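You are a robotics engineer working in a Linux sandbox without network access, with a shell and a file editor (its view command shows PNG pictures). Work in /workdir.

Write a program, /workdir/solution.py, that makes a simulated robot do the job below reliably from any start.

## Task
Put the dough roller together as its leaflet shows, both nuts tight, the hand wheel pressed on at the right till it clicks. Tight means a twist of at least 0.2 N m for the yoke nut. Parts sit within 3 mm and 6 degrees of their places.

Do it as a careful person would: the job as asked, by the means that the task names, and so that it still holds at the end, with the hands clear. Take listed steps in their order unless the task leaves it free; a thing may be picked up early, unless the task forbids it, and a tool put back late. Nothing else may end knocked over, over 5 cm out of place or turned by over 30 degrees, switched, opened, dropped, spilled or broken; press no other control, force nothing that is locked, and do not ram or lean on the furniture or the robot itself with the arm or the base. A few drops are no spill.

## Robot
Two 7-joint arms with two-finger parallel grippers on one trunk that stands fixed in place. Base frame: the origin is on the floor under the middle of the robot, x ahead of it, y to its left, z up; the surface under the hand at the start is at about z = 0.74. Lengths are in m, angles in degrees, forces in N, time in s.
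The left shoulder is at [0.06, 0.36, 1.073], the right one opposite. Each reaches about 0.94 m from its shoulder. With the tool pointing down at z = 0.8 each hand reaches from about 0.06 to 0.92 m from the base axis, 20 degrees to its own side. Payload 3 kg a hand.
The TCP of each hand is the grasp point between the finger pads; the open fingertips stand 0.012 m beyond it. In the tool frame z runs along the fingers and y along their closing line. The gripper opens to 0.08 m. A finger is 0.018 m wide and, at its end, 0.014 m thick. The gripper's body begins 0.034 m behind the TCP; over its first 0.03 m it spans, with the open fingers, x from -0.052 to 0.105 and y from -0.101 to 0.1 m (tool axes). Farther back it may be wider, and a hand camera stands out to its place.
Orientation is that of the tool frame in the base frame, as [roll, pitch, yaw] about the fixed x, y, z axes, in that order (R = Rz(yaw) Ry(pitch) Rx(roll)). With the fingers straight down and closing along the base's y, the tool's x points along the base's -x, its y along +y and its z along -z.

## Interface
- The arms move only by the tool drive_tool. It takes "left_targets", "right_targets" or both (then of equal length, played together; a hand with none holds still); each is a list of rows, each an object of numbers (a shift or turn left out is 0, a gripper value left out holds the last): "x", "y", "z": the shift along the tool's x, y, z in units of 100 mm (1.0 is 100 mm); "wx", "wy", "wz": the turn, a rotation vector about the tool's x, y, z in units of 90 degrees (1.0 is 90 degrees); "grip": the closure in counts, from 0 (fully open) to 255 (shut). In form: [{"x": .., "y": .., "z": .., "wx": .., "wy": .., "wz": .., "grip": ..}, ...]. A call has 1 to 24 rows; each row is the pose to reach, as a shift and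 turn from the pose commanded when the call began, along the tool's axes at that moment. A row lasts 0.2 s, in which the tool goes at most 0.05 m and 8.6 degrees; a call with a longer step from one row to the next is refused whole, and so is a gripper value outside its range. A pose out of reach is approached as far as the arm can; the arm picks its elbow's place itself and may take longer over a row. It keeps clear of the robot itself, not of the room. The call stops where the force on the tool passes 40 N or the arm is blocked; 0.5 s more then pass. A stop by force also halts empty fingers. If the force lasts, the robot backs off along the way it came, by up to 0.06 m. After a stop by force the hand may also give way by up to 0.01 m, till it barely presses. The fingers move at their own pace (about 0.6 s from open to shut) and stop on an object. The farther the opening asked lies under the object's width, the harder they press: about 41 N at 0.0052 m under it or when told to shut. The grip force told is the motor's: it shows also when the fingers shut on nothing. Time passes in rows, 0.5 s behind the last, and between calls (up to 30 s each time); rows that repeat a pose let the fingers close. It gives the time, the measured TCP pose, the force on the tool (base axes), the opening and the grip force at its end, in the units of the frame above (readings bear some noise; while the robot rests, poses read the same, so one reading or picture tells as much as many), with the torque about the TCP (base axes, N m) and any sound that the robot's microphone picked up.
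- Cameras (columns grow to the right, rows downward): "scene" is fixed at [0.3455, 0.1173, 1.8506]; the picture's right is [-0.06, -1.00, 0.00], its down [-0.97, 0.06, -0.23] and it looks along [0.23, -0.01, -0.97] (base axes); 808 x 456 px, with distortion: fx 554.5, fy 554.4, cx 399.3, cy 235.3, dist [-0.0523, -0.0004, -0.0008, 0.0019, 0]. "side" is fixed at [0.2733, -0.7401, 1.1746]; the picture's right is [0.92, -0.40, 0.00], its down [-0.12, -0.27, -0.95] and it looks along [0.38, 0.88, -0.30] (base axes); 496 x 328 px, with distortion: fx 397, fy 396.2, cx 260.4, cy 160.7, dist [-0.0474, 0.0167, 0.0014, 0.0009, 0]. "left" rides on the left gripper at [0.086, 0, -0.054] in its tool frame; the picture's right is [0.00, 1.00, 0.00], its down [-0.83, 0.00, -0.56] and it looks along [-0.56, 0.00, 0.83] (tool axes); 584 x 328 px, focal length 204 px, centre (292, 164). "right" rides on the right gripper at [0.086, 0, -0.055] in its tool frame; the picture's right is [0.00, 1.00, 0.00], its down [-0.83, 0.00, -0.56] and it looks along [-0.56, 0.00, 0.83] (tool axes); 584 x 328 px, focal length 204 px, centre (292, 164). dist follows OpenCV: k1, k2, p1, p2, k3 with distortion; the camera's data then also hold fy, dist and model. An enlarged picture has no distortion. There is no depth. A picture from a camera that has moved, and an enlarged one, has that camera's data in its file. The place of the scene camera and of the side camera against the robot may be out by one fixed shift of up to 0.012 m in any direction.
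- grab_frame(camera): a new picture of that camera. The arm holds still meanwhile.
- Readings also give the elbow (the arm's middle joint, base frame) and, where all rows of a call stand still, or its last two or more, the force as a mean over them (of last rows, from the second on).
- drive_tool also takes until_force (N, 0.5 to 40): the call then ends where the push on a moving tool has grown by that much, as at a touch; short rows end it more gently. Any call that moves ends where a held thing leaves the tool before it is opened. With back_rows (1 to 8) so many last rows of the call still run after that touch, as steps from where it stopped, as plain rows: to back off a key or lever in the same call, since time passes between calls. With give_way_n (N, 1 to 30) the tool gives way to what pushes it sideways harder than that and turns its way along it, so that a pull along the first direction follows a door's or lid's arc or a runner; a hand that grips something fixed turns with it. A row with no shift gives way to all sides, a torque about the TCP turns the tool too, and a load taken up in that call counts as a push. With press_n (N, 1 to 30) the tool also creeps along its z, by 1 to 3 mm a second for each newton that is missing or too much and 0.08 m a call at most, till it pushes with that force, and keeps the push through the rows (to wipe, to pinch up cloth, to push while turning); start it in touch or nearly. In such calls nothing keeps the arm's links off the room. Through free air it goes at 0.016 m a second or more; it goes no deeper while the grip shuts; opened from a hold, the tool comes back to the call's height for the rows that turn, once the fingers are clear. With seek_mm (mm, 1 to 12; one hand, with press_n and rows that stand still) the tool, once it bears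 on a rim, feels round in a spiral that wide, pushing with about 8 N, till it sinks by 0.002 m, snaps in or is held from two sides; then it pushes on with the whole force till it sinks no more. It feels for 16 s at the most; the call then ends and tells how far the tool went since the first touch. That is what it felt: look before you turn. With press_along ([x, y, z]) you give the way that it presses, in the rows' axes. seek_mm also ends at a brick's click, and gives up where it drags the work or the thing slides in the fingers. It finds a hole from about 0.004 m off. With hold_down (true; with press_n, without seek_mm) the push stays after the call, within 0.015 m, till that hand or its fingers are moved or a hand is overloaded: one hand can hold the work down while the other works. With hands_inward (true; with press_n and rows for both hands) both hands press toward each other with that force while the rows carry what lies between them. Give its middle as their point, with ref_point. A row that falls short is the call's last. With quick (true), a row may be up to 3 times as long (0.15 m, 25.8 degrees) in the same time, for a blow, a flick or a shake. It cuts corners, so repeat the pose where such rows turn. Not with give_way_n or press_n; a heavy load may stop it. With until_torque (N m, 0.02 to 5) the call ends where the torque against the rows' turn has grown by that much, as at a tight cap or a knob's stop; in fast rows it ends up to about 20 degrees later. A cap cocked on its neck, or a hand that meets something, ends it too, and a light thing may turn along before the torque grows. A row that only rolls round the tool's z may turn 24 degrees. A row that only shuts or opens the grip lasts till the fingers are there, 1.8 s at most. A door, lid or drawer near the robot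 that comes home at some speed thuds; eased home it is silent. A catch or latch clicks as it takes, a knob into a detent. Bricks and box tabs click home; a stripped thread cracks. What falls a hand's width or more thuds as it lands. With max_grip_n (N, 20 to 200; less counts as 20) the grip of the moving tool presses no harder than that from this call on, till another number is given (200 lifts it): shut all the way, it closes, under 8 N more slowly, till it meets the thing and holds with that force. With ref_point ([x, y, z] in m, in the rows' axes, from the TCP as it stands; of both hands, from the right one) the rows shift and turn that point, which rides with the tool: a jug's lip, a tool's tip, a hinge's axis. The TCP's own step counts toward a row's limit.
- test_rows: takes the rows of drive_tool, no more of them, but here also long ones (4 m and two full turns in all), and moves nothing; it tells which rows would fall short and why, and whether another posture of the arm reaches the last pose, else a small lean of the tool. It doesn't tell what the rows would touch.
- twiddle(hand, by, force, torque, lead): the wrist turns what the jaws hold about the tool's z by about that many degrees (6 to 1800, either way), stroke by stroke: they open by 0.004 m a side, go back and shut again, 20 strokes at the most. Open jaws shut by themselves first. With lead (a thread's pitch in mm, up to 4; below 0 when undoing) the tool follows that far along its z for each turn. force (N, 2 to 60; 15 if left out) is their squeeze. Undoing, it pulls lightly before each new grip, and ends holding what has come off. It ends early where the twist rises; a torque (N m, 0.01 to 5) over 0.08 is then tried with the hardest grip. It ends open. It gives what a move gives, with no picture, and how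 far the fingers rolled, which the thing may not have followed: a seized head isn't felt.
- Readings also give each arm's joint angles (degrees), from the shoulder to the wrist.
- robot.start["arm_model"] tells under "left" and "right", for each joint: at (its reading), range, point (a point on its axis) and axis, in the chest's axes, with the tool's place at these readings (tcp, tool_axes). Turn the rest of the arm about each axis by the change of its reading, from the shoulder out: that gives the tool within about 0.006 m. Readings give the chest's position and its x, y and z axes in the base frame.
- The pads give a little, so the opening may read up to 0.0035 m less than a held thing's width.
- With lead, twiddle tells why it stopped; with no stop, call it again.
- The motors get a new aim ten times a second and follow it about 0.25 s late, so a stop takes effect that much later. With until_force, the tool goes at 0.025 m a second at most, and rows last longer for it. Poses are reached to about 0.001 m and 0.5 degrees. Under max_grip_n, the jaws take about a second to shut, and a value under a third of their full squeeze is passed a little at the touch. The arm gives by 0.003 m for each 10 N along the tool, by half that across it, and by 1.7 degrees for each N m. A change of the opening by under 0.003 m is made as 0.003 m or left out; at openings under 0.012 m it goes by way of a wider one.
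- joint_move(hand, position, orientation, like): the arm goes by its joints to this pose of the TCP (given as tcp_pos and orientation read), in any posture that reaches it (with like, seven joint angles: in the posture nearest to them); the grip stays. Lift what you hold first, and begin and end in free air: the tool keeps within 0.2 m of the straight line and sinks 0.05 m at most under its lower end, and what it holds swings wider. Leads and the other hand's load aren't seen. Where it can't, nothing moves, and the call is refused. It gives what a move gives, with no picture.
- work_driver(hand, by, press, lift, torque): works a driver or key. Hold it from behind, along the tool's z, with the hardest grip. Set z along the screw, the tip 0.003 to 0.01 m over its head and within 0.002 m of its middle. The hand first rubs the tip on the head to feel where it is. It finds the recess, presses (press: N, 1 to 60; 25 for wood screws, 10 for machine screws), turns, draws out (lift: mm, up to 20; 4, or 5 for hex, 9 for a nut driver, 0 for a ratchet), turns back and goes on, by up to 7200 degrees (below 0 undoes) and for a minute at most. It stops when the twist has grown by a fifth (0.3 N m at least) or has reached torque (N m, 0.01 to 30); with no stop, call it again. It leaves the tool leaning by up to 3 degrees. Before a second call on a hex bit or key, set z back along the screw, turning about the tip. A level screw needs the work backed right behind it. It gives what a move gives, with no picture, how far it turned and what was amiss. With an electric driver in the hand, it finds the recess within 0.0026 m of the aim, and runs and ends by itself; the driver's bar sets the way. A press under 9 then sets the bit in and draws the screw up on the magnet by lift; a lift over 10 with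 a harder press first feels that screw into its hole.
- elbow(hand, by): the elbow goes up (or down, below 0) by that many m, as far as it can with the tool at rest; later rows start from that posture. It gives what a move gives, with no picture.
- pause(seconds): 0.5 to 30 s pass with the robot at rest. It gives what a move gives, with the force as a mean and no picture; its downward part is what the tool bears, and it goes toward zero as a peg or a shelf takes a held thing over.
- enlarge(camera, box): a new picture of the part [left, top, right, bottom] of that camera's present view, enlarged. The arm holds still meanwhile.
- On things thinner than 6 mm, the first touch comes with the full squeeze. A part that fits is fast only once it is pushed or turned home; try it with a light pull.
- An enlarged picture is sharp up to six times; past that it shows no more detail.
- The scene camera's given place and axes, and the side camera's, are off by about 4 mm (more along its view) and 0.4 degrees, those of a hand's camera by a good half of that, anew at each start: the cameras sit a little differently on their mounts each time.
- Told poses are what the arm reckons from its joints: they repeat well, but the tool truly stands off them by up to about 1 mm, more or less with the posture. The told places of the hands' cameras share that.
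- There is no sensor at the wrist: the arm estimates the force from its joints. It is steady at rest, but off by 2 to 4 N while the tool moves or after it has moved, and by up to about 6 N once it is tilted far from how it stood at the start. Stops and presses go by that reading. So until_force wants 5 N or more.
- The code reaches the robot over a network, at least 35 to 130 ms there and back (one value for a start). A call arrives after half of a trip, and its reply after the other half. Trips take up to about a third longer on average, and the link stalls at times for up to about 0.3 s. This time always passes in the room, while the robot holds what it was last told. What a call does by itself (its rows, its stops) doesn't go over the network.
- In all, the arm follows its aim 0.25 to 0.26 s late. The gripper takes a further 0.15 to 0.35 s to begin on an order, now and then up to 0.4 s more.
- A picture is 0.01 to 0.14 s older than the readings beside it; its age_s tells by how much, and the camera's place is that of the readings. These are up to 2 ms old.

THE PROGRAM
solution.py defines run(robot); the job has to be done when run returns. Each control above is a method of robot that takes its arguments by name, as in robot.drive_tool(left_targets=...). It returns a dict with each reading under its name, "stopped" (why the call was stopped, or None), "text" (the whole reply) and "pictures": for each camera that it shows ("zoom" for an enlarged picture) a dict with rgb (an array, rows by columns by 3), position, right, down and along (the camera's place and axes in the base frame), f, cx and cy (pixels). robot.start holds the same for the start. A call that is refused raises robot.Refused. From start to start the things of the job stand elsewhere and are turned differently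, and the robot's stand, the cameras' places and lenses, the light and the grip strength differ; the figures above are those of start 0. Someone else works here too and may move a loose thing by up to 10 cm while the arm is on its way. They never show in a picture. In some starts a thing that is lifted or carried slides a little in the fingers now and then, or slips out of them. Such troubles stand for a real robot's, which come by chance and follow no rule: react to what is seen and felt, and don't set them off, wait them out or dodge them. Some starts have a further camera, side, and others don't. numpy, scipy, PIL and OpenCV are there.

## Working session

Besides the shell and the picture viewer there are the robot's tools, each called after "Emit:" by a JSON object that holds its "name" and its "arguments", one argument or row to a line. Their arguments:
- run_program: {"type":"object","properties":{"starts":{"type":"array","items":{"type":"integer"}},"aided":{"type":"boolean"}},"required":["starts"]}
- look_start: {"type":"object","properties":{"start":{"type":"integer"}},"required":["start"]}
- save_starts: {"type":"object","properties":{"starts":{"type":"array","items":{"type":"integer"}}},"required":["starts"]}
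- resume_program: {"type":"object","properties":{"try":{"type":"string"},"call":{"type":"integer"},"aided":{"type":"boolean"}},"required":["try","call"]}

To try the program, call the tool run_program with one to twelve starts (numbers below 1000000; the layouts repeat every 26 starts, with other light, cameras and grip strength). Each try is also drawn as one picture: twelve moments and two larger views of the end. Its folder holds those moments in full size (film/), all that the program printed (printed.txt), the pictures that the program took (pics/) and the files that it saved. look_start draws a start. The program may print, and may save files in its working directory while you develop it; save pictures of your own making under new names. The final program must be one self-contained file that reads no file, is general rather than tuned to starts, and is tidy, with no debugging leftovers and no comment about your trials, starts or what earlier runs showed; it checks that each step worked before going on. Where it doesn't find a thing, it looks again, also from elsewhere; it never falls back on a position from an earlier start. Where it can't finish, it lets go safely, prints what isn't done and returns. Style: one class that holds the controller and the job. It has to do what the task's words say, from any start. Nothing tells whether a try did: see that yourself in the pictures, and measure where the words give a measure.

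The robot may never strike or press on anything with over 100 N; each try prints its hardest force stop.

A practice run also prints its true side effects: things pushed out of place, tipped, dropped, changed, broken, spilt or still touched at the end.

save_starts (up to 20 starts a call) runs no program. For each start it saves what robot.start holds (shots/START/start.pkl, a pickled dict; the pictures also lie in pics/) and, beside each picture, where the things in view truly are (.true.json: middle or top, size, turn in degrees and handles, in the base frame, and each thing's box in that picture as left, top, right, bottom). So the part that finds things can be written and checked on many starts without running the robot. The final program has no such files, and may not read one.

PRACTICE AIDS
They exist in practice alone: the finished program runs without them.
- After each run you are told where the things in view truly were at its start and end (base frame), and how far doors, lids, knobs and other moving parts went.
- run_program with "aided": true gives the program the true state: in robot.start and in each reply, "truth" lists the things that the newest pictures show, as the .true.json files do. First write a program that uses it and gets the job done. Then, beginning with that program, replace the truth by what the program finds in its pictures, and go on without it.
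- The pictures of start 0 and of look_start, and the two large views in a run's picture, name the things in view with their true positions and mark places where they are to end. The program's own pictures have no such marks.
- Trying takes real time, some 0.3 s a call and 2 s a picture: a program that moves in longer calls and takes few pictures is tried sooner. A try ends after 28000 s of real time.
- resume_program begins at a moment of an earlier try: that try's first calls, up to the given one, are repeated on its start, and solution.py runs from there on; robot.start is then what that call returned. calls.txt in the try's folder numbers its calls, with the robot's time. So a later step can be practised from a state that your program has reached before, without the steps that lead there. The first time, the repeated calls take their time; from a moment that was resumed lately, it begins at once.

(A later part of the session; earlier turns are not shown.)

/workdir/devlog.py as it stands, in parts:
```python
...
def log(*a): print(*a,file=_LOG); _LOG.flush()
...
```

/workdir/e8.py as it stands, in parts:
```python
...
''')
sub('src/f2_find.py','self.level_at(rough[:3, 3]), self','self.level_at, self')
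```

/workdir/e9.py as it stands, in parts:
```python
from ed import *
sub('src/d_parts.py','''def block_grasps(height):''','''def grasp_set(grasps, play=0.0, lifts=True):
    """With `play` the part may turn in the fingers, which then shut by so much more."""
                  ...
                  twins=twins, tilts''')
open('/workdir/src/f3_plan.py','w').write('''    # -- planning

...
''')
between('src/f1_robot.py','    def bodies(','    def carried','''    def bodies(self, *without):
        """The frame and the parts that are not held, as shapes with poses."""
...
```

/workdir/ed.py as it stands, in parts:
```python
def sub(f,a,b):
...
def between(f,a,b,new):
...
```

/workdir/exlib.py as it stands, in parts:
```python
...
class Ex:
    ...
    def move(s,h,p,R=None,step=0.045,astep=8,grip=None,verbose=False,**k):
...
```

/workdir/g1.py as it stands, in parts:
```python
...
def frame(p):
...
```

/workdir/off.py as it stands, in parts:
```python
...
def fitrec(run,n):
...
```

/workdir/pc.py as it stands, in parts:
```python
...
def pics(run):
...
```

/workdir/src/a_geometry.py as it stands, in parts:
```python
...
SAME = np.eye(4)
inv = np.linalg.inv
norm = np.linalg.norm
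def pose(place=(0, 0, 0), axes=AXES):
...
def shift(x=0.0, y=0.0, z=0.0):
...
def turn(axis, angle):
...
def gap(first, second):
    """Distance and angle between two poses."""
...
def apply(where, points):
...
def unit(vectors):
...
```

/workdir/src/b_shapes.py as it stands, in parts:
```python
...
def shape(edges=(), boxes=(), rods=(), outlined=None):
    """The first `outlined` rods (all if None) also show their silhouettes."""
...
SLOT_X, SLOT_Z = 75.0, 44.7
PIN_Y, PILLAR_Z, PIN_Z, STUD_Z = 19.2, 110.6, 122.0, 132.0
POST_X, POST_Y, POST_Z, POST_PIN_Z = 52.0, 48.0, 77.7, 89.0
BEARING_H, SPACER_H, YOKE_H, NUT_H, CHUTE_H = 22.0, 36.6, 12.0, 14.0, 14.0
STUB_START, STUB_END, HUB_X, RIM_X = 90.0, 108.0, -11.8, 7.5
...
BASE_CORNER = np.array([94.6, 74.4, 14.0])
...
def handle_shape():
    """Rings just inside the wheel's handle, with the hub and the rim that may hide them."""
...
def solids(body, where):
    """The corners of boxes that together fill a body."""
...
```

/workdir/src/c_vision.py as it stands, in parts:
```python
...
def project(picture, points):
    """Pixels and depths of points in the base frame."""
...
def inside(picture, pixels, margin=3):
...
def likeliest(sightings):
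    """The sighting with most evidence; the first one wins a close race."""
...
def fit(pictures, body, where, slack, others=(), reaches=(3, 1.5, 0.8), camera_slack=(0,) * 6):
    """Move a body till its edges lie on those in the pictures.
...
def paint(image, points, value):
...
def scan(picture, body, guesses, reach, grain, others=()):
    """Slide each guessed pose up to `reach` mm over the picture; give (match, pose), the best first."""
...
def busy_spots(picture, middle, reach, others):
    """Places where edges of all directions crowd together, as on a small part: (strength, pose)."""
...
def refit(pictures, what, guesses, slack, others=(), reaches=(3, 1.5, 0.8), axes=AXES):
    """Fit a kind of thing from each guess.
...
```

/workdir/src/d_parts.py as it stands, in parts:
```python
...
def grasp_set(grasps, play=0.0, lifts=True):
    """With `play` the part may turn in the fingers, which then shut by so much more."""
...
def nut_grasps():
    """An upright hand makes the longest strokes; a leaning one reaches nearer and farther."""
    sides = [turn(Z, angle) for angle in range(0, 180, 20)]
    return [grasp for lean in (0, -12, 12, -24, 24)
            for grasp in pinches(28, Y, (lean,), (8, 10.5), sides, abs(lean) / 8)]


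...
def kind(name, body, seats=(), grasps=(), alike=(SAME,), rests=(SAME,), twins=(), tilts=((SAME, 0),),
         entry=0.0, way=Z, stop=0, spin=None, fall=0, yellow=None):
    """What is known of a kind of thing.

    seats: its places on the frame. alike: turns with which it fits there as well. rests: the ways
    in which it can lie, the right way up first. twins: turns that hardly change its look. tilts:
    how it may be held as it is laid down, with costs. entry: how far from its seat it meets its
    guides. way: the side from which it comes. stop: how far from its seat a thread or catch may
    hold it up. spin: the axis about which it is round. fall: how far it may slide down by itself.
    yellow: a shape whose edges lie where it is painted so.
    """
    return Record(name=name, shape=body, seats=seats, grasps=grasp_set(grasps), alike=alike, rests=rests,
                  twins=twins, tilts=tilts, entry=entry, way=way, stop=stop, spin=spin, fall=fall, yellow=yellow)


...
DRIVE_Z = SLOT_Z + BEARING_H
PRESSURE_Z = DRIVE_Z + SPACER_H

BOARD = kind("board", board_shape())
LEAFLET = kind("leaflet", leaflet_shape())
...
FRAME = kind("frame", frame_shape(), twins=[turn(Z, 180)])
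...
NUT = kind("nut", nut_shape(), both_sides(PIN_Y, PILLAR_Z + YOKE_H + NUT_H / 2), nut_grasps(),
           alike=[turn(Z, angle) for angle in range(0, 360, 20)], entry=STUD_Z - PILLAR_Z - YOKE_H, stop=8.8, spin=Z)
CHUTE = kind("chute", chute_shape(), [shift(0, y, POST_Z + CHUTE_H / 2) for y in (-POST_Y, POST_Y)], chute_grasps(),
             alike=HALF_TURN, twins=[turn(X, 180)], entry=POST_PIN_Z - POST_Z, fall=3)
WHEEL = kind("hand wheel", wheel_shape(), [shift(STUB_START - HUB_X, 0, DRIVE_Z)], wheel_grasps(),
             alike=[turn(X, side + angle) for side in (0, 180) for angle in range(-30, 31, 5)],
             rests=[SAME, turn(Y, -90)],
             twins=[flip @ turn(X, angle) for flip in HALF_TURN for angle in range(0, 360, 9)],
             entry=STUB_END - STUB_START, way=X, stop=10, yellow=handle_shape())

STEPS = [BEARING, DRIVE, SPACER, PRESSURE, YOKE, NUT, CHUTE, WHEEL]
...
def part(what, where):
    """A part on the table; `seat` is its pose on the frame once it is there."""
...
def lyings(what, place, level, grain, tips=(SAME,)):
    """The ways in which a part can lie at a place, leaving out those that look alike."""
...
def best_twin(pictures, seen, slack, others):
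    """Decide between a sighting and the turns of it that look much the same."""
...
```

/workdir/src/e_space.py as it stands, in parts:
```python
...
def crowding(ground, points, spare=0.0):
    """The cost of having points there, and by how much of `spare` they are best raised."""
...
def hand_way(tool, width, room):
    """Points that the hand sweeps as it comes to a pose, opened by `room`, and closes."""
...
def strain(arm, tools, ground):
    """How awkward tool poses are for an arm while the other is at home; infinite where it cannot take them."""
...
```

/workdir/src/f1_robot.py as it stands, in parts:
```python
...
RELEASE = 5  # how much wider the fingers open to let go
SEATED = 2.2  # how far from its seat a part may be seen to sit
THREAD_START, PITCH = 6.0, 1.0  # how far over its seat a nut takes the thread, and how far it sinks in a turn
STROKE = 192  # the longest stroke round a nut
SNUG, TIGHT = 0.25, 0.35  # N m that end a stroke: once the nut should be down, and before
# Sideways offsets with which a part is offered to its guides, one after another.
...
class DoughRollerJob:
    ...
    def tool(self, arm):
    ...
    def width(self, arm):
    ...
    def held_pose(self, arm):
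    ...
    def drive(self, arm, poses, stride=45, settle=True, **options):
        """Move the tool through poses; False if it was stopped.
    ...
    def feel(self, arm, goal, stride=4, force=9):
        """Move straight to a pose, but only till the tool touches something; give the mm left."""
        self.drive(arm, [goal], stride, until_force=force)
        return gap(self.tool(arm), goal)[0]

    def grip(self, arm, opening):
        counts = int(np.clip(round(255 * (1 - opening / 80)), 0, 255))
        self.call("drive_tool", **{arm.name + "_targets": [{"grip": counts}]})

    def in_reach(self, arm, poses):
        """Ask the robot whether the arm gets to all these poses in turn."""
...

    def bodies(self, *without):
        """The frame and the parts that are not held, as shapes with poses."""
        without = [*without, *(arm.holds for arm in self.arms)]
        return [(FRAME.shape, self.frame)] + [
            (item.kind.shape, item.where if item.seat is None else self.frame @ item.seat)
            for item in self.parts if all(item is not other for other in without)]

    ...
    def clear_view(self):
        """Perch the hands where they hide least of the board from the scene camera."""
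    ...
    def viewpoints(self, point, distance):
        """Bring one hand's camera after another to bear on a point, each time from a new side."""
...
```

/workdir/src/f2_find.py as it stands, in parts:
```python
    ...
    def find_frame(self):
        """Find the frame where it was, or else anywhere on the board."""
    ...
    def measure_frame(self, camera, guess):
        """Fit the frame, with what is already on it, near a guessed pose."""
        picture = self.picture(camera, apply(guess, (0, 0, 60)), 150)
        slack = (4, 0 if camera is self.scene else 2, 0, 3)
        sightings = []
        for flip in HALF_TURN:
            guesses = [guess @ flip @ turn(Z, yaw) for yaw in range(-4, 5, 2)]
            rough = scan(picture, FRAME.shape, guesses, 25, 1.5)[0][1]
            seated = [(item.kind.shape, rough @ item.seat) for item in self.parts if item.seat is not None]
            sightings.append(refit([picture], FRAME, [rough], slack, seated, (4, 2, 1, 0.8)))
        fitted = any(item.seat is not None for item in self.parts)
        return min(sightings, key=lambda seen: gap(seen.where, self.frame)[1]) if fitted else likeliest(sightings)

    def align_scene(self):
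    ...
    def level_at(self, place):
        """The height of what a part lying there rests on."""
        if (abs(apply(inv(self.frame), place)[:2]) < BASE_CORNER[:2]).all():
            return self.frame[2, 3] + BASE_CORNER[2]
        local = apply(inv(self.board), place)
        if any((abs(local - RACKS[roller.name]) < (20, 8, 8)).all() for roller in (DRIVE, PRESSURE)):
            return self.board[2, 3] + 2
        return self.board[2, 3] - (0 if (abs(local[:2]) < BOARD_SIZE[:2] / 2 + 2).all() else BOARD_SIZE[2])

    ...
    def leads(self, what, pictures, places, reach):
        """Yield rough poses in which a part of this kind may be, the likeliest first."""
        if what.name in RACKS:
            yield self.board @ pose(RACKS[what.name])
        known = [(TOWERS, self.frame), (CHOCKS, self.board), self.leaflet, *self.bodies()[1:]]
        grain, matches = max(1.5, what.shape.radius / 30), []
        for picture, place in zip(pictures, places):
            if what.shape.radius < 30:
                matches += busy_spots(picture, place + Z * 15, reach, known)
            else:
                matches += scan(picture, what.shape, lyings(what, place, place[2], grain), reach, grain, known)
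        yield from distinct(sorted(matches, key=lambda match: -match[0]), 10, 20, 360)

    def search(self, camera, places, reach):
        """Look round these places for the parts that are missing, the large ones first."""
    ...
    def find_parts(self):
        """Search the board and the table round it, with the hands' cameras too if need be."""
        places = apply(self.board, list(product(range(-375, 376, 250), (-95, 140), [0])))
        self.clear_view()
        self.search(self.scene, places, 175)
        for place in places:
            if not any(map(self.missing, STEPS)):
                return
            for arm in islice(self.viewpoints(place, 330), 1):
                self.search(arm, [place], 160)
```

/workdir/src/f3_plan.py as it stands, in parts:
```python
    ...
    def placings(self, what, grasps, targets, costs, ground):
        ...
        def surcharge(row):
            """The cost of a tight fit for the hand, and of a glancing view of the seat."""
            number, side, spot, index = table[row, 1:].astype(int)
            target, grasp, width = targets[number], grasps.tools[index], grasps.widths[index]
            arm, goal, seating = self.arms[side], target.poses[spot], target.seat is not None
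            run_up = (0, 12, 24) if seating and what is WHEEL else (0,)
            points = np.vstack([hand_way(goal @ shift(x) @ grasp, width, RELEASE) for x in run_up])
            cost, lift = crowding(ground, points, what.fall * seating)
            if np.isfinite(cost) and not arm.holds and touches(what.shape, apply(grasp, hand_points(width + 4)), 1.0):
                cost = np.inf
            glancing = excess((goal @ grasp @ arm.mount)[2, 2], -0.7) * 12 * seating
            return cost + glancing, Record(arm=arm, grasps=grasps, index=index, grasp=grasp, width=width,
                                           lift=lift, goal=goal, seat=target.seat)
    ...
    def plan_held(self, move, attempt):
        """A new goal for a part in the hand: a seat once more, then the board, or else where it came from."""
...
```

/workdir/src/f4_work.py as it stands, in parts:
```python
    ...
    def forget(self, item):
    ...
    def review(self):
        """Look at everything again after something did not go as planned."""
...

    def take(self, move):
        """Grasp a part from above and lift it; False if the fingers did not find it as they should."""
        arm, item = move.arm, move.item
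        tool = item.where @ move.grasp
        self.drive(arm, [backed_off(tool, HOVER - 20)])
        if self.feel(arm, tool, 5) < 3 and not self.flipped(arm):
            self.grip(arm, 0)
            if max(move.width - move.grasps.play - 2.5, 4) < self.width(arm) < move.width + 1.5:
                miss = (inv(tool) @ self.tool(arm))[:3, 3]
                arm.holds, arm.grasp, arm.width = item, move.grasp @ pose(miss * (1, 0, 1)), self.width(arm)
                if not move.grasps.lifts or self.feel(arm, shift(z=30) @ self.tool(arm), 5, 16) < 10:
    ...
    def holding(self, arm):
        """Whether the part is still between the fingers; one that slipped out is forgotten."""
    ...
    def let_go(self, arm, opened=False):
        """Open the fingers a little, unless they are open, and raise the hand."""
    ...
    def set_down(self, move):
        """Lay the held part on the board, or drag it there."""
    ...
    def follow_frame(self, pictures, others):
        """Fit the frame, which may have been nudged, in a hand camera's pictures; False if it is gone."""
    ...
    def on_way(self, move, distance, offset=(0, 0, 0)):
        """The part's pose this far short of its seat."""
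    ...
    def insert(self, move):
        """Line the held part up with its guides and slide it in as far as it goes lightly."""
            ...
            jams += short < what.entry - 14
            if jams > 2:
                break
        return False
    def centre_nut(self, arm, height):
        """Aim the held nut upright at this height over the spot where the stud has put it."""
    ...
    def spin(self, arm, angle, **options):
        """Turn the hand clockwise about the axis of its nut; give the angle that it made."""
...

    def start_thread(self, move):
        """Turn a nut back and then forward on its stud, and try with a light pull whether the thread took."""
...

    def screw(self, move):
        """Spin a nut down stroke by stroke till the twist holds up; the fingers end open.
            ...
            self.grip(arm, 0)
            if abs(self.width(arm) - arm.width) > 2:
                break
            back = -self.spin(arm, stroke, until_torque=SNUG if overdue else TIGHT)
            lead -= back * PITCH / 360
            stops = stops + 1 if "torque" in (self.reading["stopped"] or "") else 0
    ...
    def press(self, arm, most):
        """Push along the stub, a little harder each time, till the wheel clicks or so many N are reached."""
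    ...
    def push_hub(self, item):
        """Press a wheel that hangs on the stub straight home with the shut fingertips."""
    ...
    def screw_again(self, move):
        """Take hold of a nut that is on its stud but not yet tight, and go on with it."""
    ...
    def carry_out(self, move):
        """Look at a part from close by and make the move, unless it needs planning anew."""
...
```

Emit:
{"name": "resume_program", "arguments": {
  "try": "044_start57",
  "call": 421
}}

```text
start 57: the program ran to its end; ended at 617 s after 8 calls; force stops 0; side effects: sheeter nut0 is still touched; picture: runs/054_start57/film.png
truly, at the start (base frame, m): roller frame middle [0.475, 0.42, 0.818], turned -90.0 degrees; drive roller middle [0.565, 0.686, 0.772], turned 0.0 degrees; pressure roller middle [0.495, 0.695, 0.772], turned 0.0 degrees; bronze bearing middle [0.587, 0.535, 0.763], turned 109.0 degrees; blue spacer middle [0.282, 0.516, 0.77], turned -55.0 degrees; roller yoke middle [0.336, 0.452, 0.758], turned 164.0 degrees; dough chute middle [0.343, 0.661, 0.759], turned 99.0 degrees; bronze bearing middle [0.439, 0.69, 0.763], turned -88.0 degrees; blue spacer middle [0.351, 0.333, 0.77], turned 152.0 degrees; roller yoke middle [0.378, 0.05, 0.758], turned -142.0 degrees; dough chute middle [0.327, 0.171, 0.759], turned -102.0 degrees; yoke nut middle [0.44, 0.281, 0.759], turned -11.0 degrees; yoke nut middle [0.458, 0.188, 0.759], turned 59.0 degrees; hand wheel middle [0.546, 0.074, 0.792], turned 180.0 degrees; dough roller board middle [0.445, 0.42, 0.755], turned -90.0 degrees; dough roller leaflet middle [0.723, 0.432, 0.873], turned -90.0 degrees
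truly, at the end (base frame, m): roller frame middle [0.476, 0.421, 0.818], turned -90.0 degrees; drive roller middle [0.475, 0.411, 0.818], turned 0.0 degrees; pressure roller middle [0.475, 0.42, 0.855], turned 0.0 degrees; blue spacer middle [0.476, 0.496, 0.837], turned -91.0 degrees; roller yoke middle [0.477, 0.495, 0.869], turned 89.0 degrees; dough chute middle [0.343, 0.661, 0.759], turned 99.0 degrees; bronze bearing middle [0.476, 0.496, 0.808], turned -90.0 degrees; blue spacer middle [0.475, 0.345, 0.837], turned -90.0 degrees; roller yoke middle [0.476, 0.345, 0.869], turned 89.0 degrees; dough chute middle [0.327, 0.171, 0.759], turned -102.0 degrees; yoke nut middle [0.495, 0.346, 0.888], turned -59.0 degrees; yoke nut middle [0.496, 0.496, 0.882], turned -5.0 degrees; hand wheel middle [0.546, 0.073, 0.792], turned 180.0 degrees; dough roller board middle [0.445, 0.42, 0.755], turned -90.0 degrees; dough roller leaflet middle [0.723, 0.432, 0.873], turned -90.0 degrees
start [494.4 345.3 887.8] [179.9, -24.4, 69.7] [0.9, 1.7, 6.3] [-0.12, 0.27, 0.14] 0.0262 [7.6, -1.1, -1.1, 150.4, -46.7, 33.5, -63.7] None
0 [494.5 344.8 887.6] [179.8, -24.6, 88.2] [-2.0, -0.7, 5.5] [-0.04, 0.24, -0.2] 0.0266 [8.6, 1.5, 0.1, 145.9, -38.0, 42.2, -52.5] None
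1 [495.3 344.1 887.3] [179.7, -24.5, 107.2] [-0.7, -2.1, 2.8] [0.1, -0.07, -0.47] 0.0262 [8.8, 4.3, 0.3, 141.0, -29.3, 49.7, -41.6] None
2 [495.1 345.3 887.3] [179.7, -24.3, 126.5] [2.4, -0.8, 0.9] [0.15, 0.11, -0.27] 0.0266 [8.4, 6.9, -0.3, 136.6, -21.0, 55.7, -30.6] None
3 [496.1 344.9 887.1] [179.7, -24.4, 145.3] [3.9, -0.9, 2.7] [0.07, 0.07, -0.32] 0.0266 [7.6, 9.1, -1.2, 132.9, -13.1, 60.3, -19.6] None
4 [494.7 345.9 886.9] [179.8, -24.3, 164.7] [0.3, 1.4, 3.3] [-0.11, 0.0, -0.14] 0.0262 [6.4, 10.3, -2.6, 131.0, -5.0, 62.6, -8.3] None
5 [494.5 346.  886.4] [179.7, -24.1, -176.3] [-0.2, 3.6, 1.8] [-0.09, -0.25, -0.13] 0.0269 [5.1, 10.5, -3.9, 130.7, 2.6, 63.0, 3.0] None
6 [494.9 346.1 886.4] [179.9, -24.3, -157.7] [0.5, 3.5, -1.2] [0.04, 0.04, -0.31] 0.0264 [3.8, 9.9, -5.3, 131.8, 10.5, 61.7, 13.8] None
7 [494.7 346.1 886.1] [179.8, -24.1, -138.0] [-0.1, 3.8, -0.5] [-0.07, 0.09, 0.03] 0.0264 [2.9, 8.0, -6.4, 134.9, 18.3, 58.0, 25.7] None
```

```bash
cd /workdir && cat > probe.py <<'E'
def run(robot):
    def show(r,n): print(n,r['left_tcp_pos'],r['left_orientation'][2],r['left_wrist_force'],r['left_torque'][2],r['left_width'],(r['stopped'] or '')[:40],r.get('heard',''))
    def D(n,z=0,w=0,rows=1): show(robot.drive_tool(left_targets=[dict(z=-z/100*(j+1)/rows,wz=w/90*(j+1)/rows) for j in range(rows)]),n)
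    show(robot.start,'start')
    D('ease',3); D('pull0',5); D('down',-5)
    for a in (10,15,20,45):
        D('turn%d'%a,0,a,6); D('pull',5); D('down',-5)
E
cp probe.py solution.py
```

```text
(no output)
```

Emit:
{"name": "resume_program", "arguments": {
  "try": "044_start41",
  "call": 430
}}

```text
start 41: the program ran to its end; ended at 691 s after 15 calls; force stops 0; side effects: sheeter nut1 is still touched; picture: runs/055_start41/film.png
truly, at the start (base frame, m): roller frame middle [0.6, -0.004, 0.818], turned -38.0 degrees; drive roller middle [0.885, 0.085, 0.772], turned -45.0 degrees; pressure roller middle [0.842, 0.141, 0.772], turned -45.0 degrees; bronze bearing middle [0.749, 0.119, 0.763], turned -139.0 degrees; blue spacer middle [0.594, 0.191, 0.77], turned -163.0 degrees; roller yoke middle [0.431, -0.014, 0.758], turned -117.0 degrees; dough chute middle [0.745, 0.262, 0.759], turned 28.0 degrees; bronze bearing middle [0.658, 0.119, 0.763], turned -163.0 degrees; blue spacer middle [0.525, 0.122, 0.77], turned 140.0 degrees; roller yoke middle [0.387, -0.086, 0.758], turned -103.0 degrees; dough chute middle [0.327, -0.13, 0.759], turned 138.0 degrees; yoke nut middle [0.523, -0.11, 0.759], turned 66.0 degrees; yoke nut middle [0.428, -0.187, 0.759], turned -135.0 degrees; hand wheel middle [0.438, -0.334, 0.792], turned 135.0 degrees; roast peanut dish middle [0.702, -0.362, 1.389], turned -135.0 degrees; dough roller board middle [0.612, -0.018, 0.755], turned -135.0 degrees
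truly, at the end (base frame, m): roller frame middle [0.6, -0.004, 0.818], turned -38.0 degrees; drive roller middle [0.607, -0.01, 0.818], turned 51.0 degrees; pressure roller middle [0.6, -0.003, 0.855], turned 52.0 degrees; bronze bearing middle [0.542, 0.043, 0.808], turned 142.0 degrees; blue spacer middle [0.541, 0.043, 0.837], turned 141.0 degrees; roller yoke middle [0.659, -0.05, 0.869], turned -39.0 degrees; dough chute middle [0.745, 0.262, 0.759], turned 28.0 degrees; bronze bearing middle [0.659, -0.05, 0.808], turned -38.0 degrees; blue spacer middle [0.659, -0.05, 0.837], turned 142.0 degrees; roller yoke middle [0.542, 0.043, 0.869], turned -38.0 degrees; dough chute middle [0.327, -0.13, 0.759], turned 138.0 degrees; yoke nut middle [0.553, 0.058, 0.882], turned 17.0 degrees; yoke nut middle [0.671, -0.035, 0.888], turned 95.0 degrees; hand wheel middle [0.438, -0.334, 0.792], turned 135.0 degrees; dough roller board middle [0.612, -0.018, 0.755], turned -135.0 degrees; dough roller leaflet middle [0.844, -0.206, 0.873], turned -131.0 degrees
start [0.672, -0.0345, 0.8966] 41.5 [-3.7, 1.7, 7.4] 0.0 0.0266  
ease [0.672, -0.0345, 0.8966] 41.5 [-1.5, 0.4, 2.7] 0.0 0.0266  
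pull0 [0.6723, -0.0344, 0.899] 41.6 [-1.1, 0.7, -0.7] -0.05 0.0266  
down [0.6723, -0.0345, 0.8967] 41.6 [-2.1, 2.4, 5.5] 0.02 0.0266  
turn10 [0.6725, -0.0348, 0.8966] 31.5 [-1.8, 0.7, 4.3] 0.09 0.0266  
pull [0.6725, -0.0347, 0.8967] 31.5 [1.1, -1.3, -5.6] 0.1 0.0266  
down [0.6725, -0.0348, 0.8966] 31.5 [-2.5, 1.2, 2.9] 0.1 0.0266  
turn15 [0.6728, -0.0349, 0.8965] 16.6 [-0.9, -1.6, 3.8] 0.09 0.0266  
pull [0.6728, -0.0349, 0.8965] 16.6 [2.2, -3.7, -4.5] 0.08 0.0266  
down [0.6728, -0.0349, 0.8965] 16.6 [-0.8, -1.9, 3.8] 0.08 0.0266  
turn20 [0.6728, -0.0357, 0.8963] -3.4 [-1.5, -2.3, 3.4] 0.03 0.0266  
pull [0.6728, -0.0357, 0.8963] -3.4 [1.9, -4.8, -5.3] 0.03 0.0266  
down [0.6728, -0.0357, 0.8963] -3.3 [-1.7, -2.5, 3.7] 0.04 0.0266  
turn45 [0.6723, -0.0369, 0.8962] -48.5 [-1.4, -6.3, 2.7] 0.06 0.0266  
pull [0.6723, -0.0369, 0.8962] -48.5 [2.1, -8.7, -6.0] 0.08 0.0266  
down [0.6723, -0.0368, 0.8962] -48.5 [-1.0, -6.4, 2.5] 0.08 0.0266
```

```bash
cd /workdir && cp -r src tmp/src_044 && cat ed.py && python3 - <<'E'
from ed import *
# 1 feel
sub('src/f1_robot.py','''        """Move straight to a pose, but only till the tool touches something; give the mm left."""
        self.drive(arm, [goal], stride, until_force=force)
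        return gap(self.tool(arm), goal)[0]
''','''        """Move straight to a pose, but only till the tool touches something; give the mm left.

        A touch too light to end the move holds the tool up, but the commanded pose goes all the way.
        """
        way = unit((goal - arm.aim)[:3, 3])
        if self.drive(arm, [goal], stride, until_force=force):
            arm.aim = pose(way * (way @ (goal - arm.aim)[:3, 3])) @ arm.aim
        return gap(self.tool(arm), goal)[0]
''')
sub('src/f1_robot.py','''STROKE = 192  # the longest stroke round a nut
''','''STROKE = 192  # the longest stroke round a nut
''')
sub('src/f1_robot.py','''    def bodies(self, *without):
''','''    def fitted(self):
        """The parts on the frame, as shapes with poses in the frame's axes."""
        return [(item.kind.shape, item.seat) for item in self.parts if item.seat is not None]

    def bodies(self, *without):
''')
# 7 search on top
sub('src/f2_find.py','''            seated = [(item.kind.shape, rough @ item.seat) for item in self.parts if item.seat is not None]
''','''            seated = [(body, rough @ seat) for body, seat in self.fitted()]
''')
sub('src/f2_find.py','''        fitted = any(item.seat is not None for item in self.parts)
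        return min(sightings, key=lambda seen: gap(seen.where, self.frame)[1]) if fitted else likeliest(sightings)
''','''        return min(sightings, key=lambda seen: gap(seen.where, self.frame)[1]) if seated else likeliest(sightings)
''')
sub('src/f2_find.py','''        if (abs(apply(inv(self.frame), place)[:2]) < BASE_CORNER[:2]).all():
            return self.frame[2, 3] + BASE_CORNER[2]
''','''        local = apply(inv(self.frame), place)
        if (abs(local[:2]) < BASE_CORNER[:2]).all():
            boxes = np.vstack([solids(*body) for body in [(FRAME.shape, SAME), *self.fitted()]]) - local
            low, high = boxes.min(1), boxes.max(1)
            under = (low[:, :2] < 8).all(1) & (high[:, :2] > -8).all(1) & (high[:, 2] < 0)
            return self.frame[2, 3] + (high[under, 2] + local[2]).max(initial=BASE_CORNER[2])
''')
sub('src/f2_find.py','''            if what.shape.radius < 30:
                matches += busy_spots(picture, place + Z * 15, reach, known)
            else:
                matches += scan(picture, what.shape, lyings(what, place, place[2], grain), reach, grain, known)
''','''            others = known if place[2] < self.frame[2, 3] + SLOT_Z else ()
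            if others and what.shape.radius < 30:
                matches += busy_spots(picture, place + Z * 15, reach, others)
            else:
                matches += scan(picture, what.shape, lyings(what, place, place[2], grain), reach, grain, others)
''')
sub('src/f2_find.py','''        """Search the board and the table round it, with the hands' cameras too if need be."""
        places = apply(self.board, list(product(range(-375, 376, 250), (-95, 140), [0])))
        self.clear_view()
        self.search(self.scene, places, 175)
        for place in places:
            if not any(map(self.missing, STEPS)):
                return
            for arm in islice(self.viewpoints(place, 330), 1):
                self.search(arm, [place], 160)
''','''        """Search the board and the table round it; if need be from close by, and at last on top of the frame."""
        places = apply(self.board, list(product(range(-375, 376, 250), (-95, 140), [0])))
        self.clear_view()
        self.search(self.scene, places, 175)
        tops = [apply(self.frame, (x, 0, z)) for z in (PIN_Z, POST_Z) for x in (-SLOT_X, SLOT_X)]
        for place, reach in [*((place, 160) for place in places), *((place, 80) for place in tops)]:
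            if not any(map(self.missing, STEPS)):
                return
            for arm in islice(self.viewpoints(place, 170 + reach), 1):
                self.search(arm, [place], reach)
''')
# 3 planner
sub('src/d_parts.py','''sides, abs(lean) / 8)]''','''sides, 1.5 * abs(lean / 12) ** 3)]''')
sub('src/d_parts.py','''    """An upright hand makes the longest strokes; a leaning one reaches nearer and farther."""''','''    """An upright hand holds best and makes the longest strokes; a leaning one reaches nearer and farther."""''')
sub('src/d_parts.py','''entry=0.0, way=Z, stop=0, spin=None, fall=0, yellow=None):''','''entry=0.0, way=Z, swing=(SAME,), stop=0, spin=None, fall=0, yellow=None):''')
sub('src/d_parts.py','''    guides. way: the side from which it comes. stop: how far from its seat a thread or catch may
    hold it up. spin: the axis about which it is round. fall: how far it may slide down by itself.
    yellow: a shape whose edges lie where it is painted so.
''','''    guides. way: the side from which it comes. swing: poses by its seat that it passes in the hand.
    stop: how far from its seat a thread or catch may hold it up. spin: the axis about which it is
    round. fall: how far it may slide down by itself. yellow: a shape with edges on its yellow paint.
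''')
sub('src/d_parts.py','''    return Record(name=name, shape=body, seats=seats, grasps=grasp_set(grasps), alike=alike, rests=rests,
                  twins=twins, tilts=tilts, entry=entry, way=way, stop=stop, spin=spin, fall=fall, yellow=yellow)
''','''    return Record(name=name, shape=body, seats=seats, grasps=grasp_set(grasps), alike=alike, rests=rests, twins=twins,
                  tilts=tilts, entry=entry, way=way, swing=swing, stop=stop, spin=spin, fall=fall, yellow=yellow)
''')
sub('src/d_parts.py','''PRESSURE_Z = DRIVE_Z + SPACER_H
''','''PRESSURE_Z = DRIVE_Z + SPACER_H
FIRST_TURN = 40  # the turn with which a nut takes its thread
''')
sub('src/d_parts.py','''           alike=[turn(Z, angle) for angle in range(0, 360, 20)], entry=STUD_Z - PILLAR_Z - YOKE_H, stop=8.8, spin=Z)
''','''           alike=[turn(Z, angle) for angle in range(0, 360, 20)], entry=STUD_Z - PILLAR_Z - YOKE_H,
           swing=[turn(Z, -FIRST_TURN * share) for share in (0, 0.5, 1)], stop=8.8, spin=Z)
''')
sub('src/d_parts.py','''             entry=STUB_END - STUB_START, way=X, stop=10, yellow=handle_shape())''','''             entry=STUB_END - STUB_START, way=X, swing=[shift(x) for x in (0, 12, 24)], stop=10, yellow=handle_shape())''')
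sub('src/f3_plan.py','''            """The cost of a tight fit for the hand, and of a glancing view of the seat."""''','''            """The cost of a tight fit for the hand, of its moves at the seat, and of a glancing view of that."""''')
sub('src/f3_plan.py','''            run_up = (0, 12, 24) if seating and what is WHEEL else (0,)
            points = np.vstack([hand_way(goal @ shift(x) @ grasp, width, RELEASE) for x in run_up])
            cost, lift = crowding(ground, points, what.fall * seating)
''','''            tools = goal @ np.array(what.swing if seating else [SAME]) @ grasp
            points = np.vstack([hand_way(tool, width, RELEASE) for tool in tools])
            cost, lift = crowding(ground, points, what.fall * seating)
            if np.isfinite(cost) and len(tools) > 1:
                strains = strain(arm, tools, ground)
                cost += strains.max() - strains[0]
''')
# 2 thread
sub('src/f4_work.py',between('src/f4_work.py','    def start_thread(','    def screw(') if False else open('src/f4_work.py').read().split('    def start_thread(')[1].split('    def screw(')[0],'''self, move):
        """Turn a nut forward on its stud, and try with a light pull whether the thread took."""
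        arm = move.arm
        self.centre_nut(arm, min(self.held_pose(arm)[2, 3], self.on_way(move, THREAD_START)[2, 3]) - 1.5)
        self.spin(arm, FIRST_TURN, until_torque=0.4)
        height = self.held_pose(arm)[2, 3]
        self.centre_nut(arm, height + 4)
        return self.holding(arm) and self.held_pose(arm)[2, 3] < height + 1.2

''')
sub('src/f4_work.py','''            if abs(self.width(arm) - arm.width) > 2:
                break
            back = -self.spin(arm, stroke, until_torque=SNUG if overdue else TIGHT)
''','''            if self.grips(move):
                back = -self.spin(arm, stroke, until_torque=SNUG if overdue else TIGHT)
            if not self.grips(move):
                break
''')
sub('src/f4_work.py','''            if max(move.width - move.grasps.play - 2.5, 4) < self.width(arm) < move.width + 1.5:
''','''            if self.grips(move):
''')
sub('src/f4_work.py','''    def take(self, move):
''','''    def grips(self, move):
        """Whether the shut fingers stand as far apart as they should on the part."""
        return max(move.width - move.grasps.play - 2.5, 4) < self.width(move.arm) < move.width + 1.5

    def take(self, move):
''')
sub('src/f4_work.py','''            if jams > 2:
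''','''            if jams > 2 or not self.holding(arm):
''')
E
grep -n "arm.width" src/*.py; sed -n 1,40p src/a_geometry.py
```

```text
def sub(f,a,b):
    f='/workdir/'+f; s=open(f).read(); assert s.count(a)==1,(f,s.count(a),a); open(f,'w').write(s.replace(a,b,1))
def between(f,a,b,new):
    f='/workdir/'+f; s=open(f).read(); i=s.index(a); j=s.index(b,i+1) if b else len(s); open(f,'w').write(s[:i]+new+s[j:])
src/f3_plan.py:202:        grasps = grasp_set([(arm.grasp, arm.width + 0.7, 0, True)])
src/f4_work.py:57:                arm.holds, arm.grasp, arm.width = item, move.grasp @ pose(miss * (1, 0, 1)), self.width(arm)
src/f4_work.py:68:        if arm.holds and self.width(arm) < 0.4 * arm.width:
"""Assemble the dough roller as its leaflet shows.

Every part has an edge model that is fitted to the cameras' pictures. Grasps and routes are planned
against a height map of what stands on the table; a part that lies badly is first laid down anew.
Each part is measured in the hand, fed into its guides by feel, and looked at once it is let go.

Lengths are in mm, angles in degrees and forces in N; poses are 4 x 4 matrices.
"""
from contextlib import suppress
from heapq import heappop, heappush
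from itertools import chain, combinations, islice, product, takewhile
from types import SimpleNamespace as Record

import cv2
import numpy as np
from scipy import fft
from scipy.linalg import block_diag, eigvalsh
from scipy.ndimage import gaussian_filter, maximum_filter1d
from scipy.optimize import least_squares
from scipy.spatial import KDTree
from scipy.spatial.transform import Rotation

# ---------------------------------------------------------------------------------------- poses

X, Y, Z = AXES = np.eye(3)
SAME = np.eye(4)
inv = np.linalg.inv
norm = np.linalg.norm


def pose(place=(0, 0, 0), axes=AXES):
    result = np.eye(4)
    result[:3, :3], result[:3, 3] = axes, place
    return result


def shift(x=0.0, y=0.0, z=0.0):
    return pose((x, y, z))
```

```bash
cd /workdir && export OMP_NUM_THREADS=1 && grep -n -A3 "^def unit" src/a_geometry.py; for f in runs/0[2-4]*/log.txt; do grep -o " w 2[4-8]\.[0-9] 0\.[23]5" $f | awk -v f=$f '{if(m==""||$2<m)m=$2; if($2>M)M=$2} END{if(m)printf "%s:%s-%s ", substr(f,6,length(f)-13),m,M}'; done; echo
python3 - <<'E'
from ed import *
between('src/f4_work.py','    def check_seat(','    def carry_out(','''    def seat_views(self, move):
        """Cameras that see a seat: first the hand that is there, then, with the frame found anew, others."""
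        yield move.arm
        self.find_frame()
        yield from islice(self.viewpoints(self.on_way(move, 0)[:3, 3], 220), 3)

    def check_seat(self, move):
        """How far from its seat a part that was let go is, in the frame's axes; None if it does not show."""
        item, what = move.item, move.item.kind
        for arm in self.seat_views(move):
            picture = self.picture(arm, self.on_way(move, what.entry / 3)[:3, 3], what.shape.radius + 40)
            self.follow_frame([picture], [*self.bodies(item)[1:], (what.shape, self.on_way(move, 0))])
            guesses = [self.on_way(move, distance) for distance in np.arange(0, what.entry + 8, 3)]
            seen = refit([picture], what, guesses, (1, 1, 1.5, 1.5), self.bodies(item))
            if what is WHEEL:
                seen = best_twin([picture], seen, (1, 1, 1.5, 1.5), self.bodies(item))
            item.where = seen.where
            miss = apply(inv(self.frame), seen.where[:3, 3]) - move.seat[:3, 3]
            if seen.share > 0.2 and norm(miss) < SEATED or seen.share > 0.3 and what.stop:
                return miss
        return miss if seen.share > 0.3 else None

    def confirm(self, move, fast):
        """Check that a part sits; a nut or the wheel that is not yet fast is worked on again."""
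        item, what = move.item, move.item.kind
        for _ in range(4):
            miss = self.check_seat(move)
            if miss is None:
                self.forget(item)
            elif fast and norm(miss) < SEATED + (what is WHEEL):
                item.seat = move.seat
            elif what.stop and norm(np.cross(miss, what.way)) < 3.5:
                fast = self.push_hub(item) if what is WHEEL else self.screw_again(move)
                continue
            return item.seat is not None
        raise RuntimeError(f"the {what.name} does not go fast")

    def fasten(self, move):
        """Finish with a part that is in its guides, let go of it, and check that it sits."""
        what = move.item.kind
        fast = self.screw(move) if what is NUT else what is not WHEEL or self.press(move.arm, 20)
        self.let_go(move.arm, opened=what is NUT)
        return self.confirm(move, fast)

    def fell_in(self, move):
        """Whether a part that left the fingers too soon has come into its guides all the same."""
        if move.seat is None or gap(self.held_pose(move.arm), self.on_way(move, 0))[0] > 120:
            return False
        self.let_go(move.arm, opened=True)
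        self.parts.append(move.item)
        return self.confirm(move, fast=not move.item.kind.stop)

    def deliver(self, move):
        """Bring the held part to its goal; where that fails, look round and try another."""
        arm = move.arm
        for attempt in range(5):
            if move.seat is None and self.set_down(move):
                return True
            if move.seat is not None and self.insert(move):
                return self.fasten(move)
            if not self.holding(arm):
                return self.fell_in(move)
            self.review()
            move = self.plan_held(move, attempt)
        raise RuntimeError(f"the {arm.holds.kind.name} could not be put anywhere")

''')
E
python3 lint.py
cat > t39.py <<'E'
# check_seat on empty seats (next steps) versus the seat that was just filled
from off import *
import re
for run in sys.argv[1:]:
    L=open('runs/%s/log.txt'%run).read().split('\n'); out=[]
    for i,l in enumerate(L):
        if '> check_seat' not in l: continue
        fits=[]
        for m in L[i+1:i+6]:
            g=re.match(r' *fit(\d+) p\d+ (.*?) \d\.\d\d/',m)
            if g: fits.append((int(g[1]),g[2]))
            else: break
        fr=[n for n,k in fits if k=='frame']; pt=[n for n,k in fits if k!='frame']
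        if not fr or not pt: continue
        F=fitrec(run,fr[0]).where; r=fitrec(run,pt[0]); p=r.pics[0]
        s=refit([p],r.what,r.guesses,r.slack,r.others); out.append('%s=%.2f/%.0f'%(r.what.name[:3],s.share,s.evidence))
        others=[*r.others,(r.what.shape,r.where)]; idx=STEPS.index(r.what)
        for what in STEPS[idx:idx+3]:
            for seat in what.seats:
                T=F@seat
                if any(b is what.shape and norm(w[:3,3]-T[:3,3])<8 for b,w in others): continue
                if not inside(p,project(p,T[:3,3])[0],40): continue
                s=refit([p],what,[F@pose(what.way*d)@seat for d in np.arange(0,what.entry+8,3)],(1,1,1.5,1.5),others)
                if s.share>0.17: out.append('(%s %.2f/%.0f d%.0f)'%(what.name[:3],s.share,s.evidence,norm(s.where[:3,3]-T[:3,3])))
    print(run,' '.join(out),flush=True)
E
ls -d runs/03[01]_* runs/043* | tr '\n' ' '; timeout 550 python3 t39.py 043_start19 043_start20 031_start29 031_start31 031_start35 030_start6
```

```text
65:def unit(vectors):
66-    return vectors / (np.sqrt(dot(vectors, vectors))[..., None] + 1e-9)
67-
68-
030_start6:26.0-26.8 031_start26:26.0-26.7 031_start28:26.2-26.6 031_start29:26.0-26.7 031_start30:26.1-26.7 031_start31:26.0-26.7 031_start32:26.2-26.9 031_start33:26.2-26.7 031_start34:26.0-26.6 031_start35:25.9-26.6 031_start36:26.2-26.6 031_start37:26.0-26.9 031_start38:26.1-26.9 043_start19:25.8-26.8 043_start20:26.1-26.8 
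unused ['__init__']
no doc: ['__init__']
2100 lines
runs/030_start6 runs/031_start26 runs/031_start28 runs/031_start29 runs/031_start30 runs/031_start31 runs/031_start32 runs/031_start33 runs/031_start34 runs/031_start35 runs/031_start36 runs/031_start37 runs/031_start38 runs/043_start19 runs/043_start20 043_start19 bea=0.46/23 bea=0.52/44 dri=0.41/61 (spa 0.18/2 d51) spa=0.56/44 (pre 0.17/-2 d1) (yok 0.19/8 d9) spa=0.56/47 (pre 0.24/10 d24) pre=0.54/72 (yok 0.20/-12 d1) (nut 0.18/-11 d6) yok=0.77/108 yok=0.83/115 nut=0.53/44 nut=0.34/14 (chu 0.22/9 d2) nut=0.42/25 chu=0.72/120 chu=0.67/160 han=0.34/46
043_start20 bea=0.51/36 (spa 0.25/9 d1) bea=0.57/39 dri=0.41/62 (spa 0.28/10 d15) spa=0.45/41 (pre 0.27/8 d1) (yok 0.20/-5 d9) spa=0.48/38 (yok 0.25/-2 d22) pre=0.56/72 yok=0.75/99 yok=0.68/88 nut=0.55/47 (chu 0.19/5 d8) nut=0.56/50 chu=0.47/109 chu=0.69/124 han=0.40/27 han=0.17/29
031_start29 bea=0.39/27 bea=0.45/24 dri=0.57/69 (spa 0.19/-3 d42) spa=0.61/59 spa=0.60/48 (pre 0.29/15 d9) (yok 0.35/17 d15) pre=0.36/63 (yok 0.18/-21 d0) yok=0.78/108 yok=0.62/74 nut=0.58/52 nut=0.37/16 chu=0.59/120 chu=0.56/130 han=0.47/112
031_start31 bea=0.58/36 (spa 0.32/21 d42) bea=0.58/47 (spa 0.18/14 d1) dri=0.39/74 (spa 0.22/9 d6) spa=0.49/42 (pre 0.27/12 d19) (yok 0.23/-1 d25) spa=0.56/51 (pre 0.28/24 d20) (yok 0.31/6 d8) pre=0.64/95 (yok 0.20/-14 d21) yok=0.83/120 yok=0.74/95 nut=0.62/53 nut=0.56/52 chu=0.83/154 chu=0.73/172 han=0.54/84
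031_start35 bea=0.56/33 (spa 0.21/3 d1) bea=0.43/20 dri=0.44/70 (spa 0.18/3 d0) (spa 0.18/4 d48) spa=0.51/47 (pre 0.29/16 d7) (yok 0.21/0 d1) spa=0.50/47 (pre 0.24/18 d9) (yok 0.31/9 d1) pre=0.51/59 (yok 0.18/-14 d21) yok=0.83/112 yok=0.72/94 nut=0.51/39 (chu 0.17/3 d6) nut=0.56/46 chu=0.57/137 chu=0.70/134 han=0.43/115
030_start6 nut=0.51/37 chu=0.76/135 chu=0.73/137 han=0.62/73
```

```bash
cd /workdir; ls; ls src; wc -l src/*; cat build.sh; python3 lint.py
```

```text
build.sh
cal_left0.pkl
cams.py
chk.py
dev.py
devlog.py
e1.py
e2.py
e3.py
e4.py
e5.py
e6.py
e7.py
e8.py
e9.py
ed.py
empty.py
emu.py
ex1.py
ex2.py
ex3.py
ex4.py
exlib.py
g1.py
g1b.py
g2.py
geo.py
kin_test.py
lg.py
lint.py
mont.py
off.py
pc.py
pics
pm.py
probe.py
runs
sf.py
shots
show.py
solution.py
src
start0
strokes.py
t1.py
t10.py
t11.py
t12.py
t13.py
t14.py
t15.py
t16.py
t17.py
t18.py
t19.py
t2.py
t20.py
t21.py
t22.py
t23.py
t24.py
t25.py
t26.py
t27.py
t28.py
t29.py
t3.py
t30.py
t31.py
t32.py
t33.py
t34.py
t35.py
t36.py
t37.py
t38.py
t39.py
t4.py
t5.py
t6.py
t7.py
t8.py
t9.py
t_kin.py
t_v1.py
t_v2.py
tmp
v
x1.py
x10.py
x11.py
x12.py
x2.py
x3.py
x30.py
x31.py
x32.py
x33.py
x4.py
x5.py
x6.py
x7.py
x8.py
x9.py
a_geometry.py
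b_shapes.py
c_vision.py
d_parts.py
e_space.py
f1_robot.py
f2_find.py
f3_plan.py
f4_work.py
    88 src/a_geometry.py
   241 src/b_shapes.py
   262 src/c_vision.py
   261 src/d_parts.py
   271 src/e_space.py
   224 src/f1_robot.py
   153 src/f2_find.py
   212 src/f3_plan.py
   388 src/f4_work.py
  2100 total
#!/bin/sh
# build.sh -> final ; build.sh x.py -> dev build with logging and x.py
cd /workdir
if [ -z "$1" ]; then cat src/*.py > solution.py; else cat src/*.py devlog.py "$@" > solution.py; fi
python3 -c "import ast;ast.parse(open('solution.py').read())"
unused ['__init__']
no doc: ['__init__']
2100 lines
```

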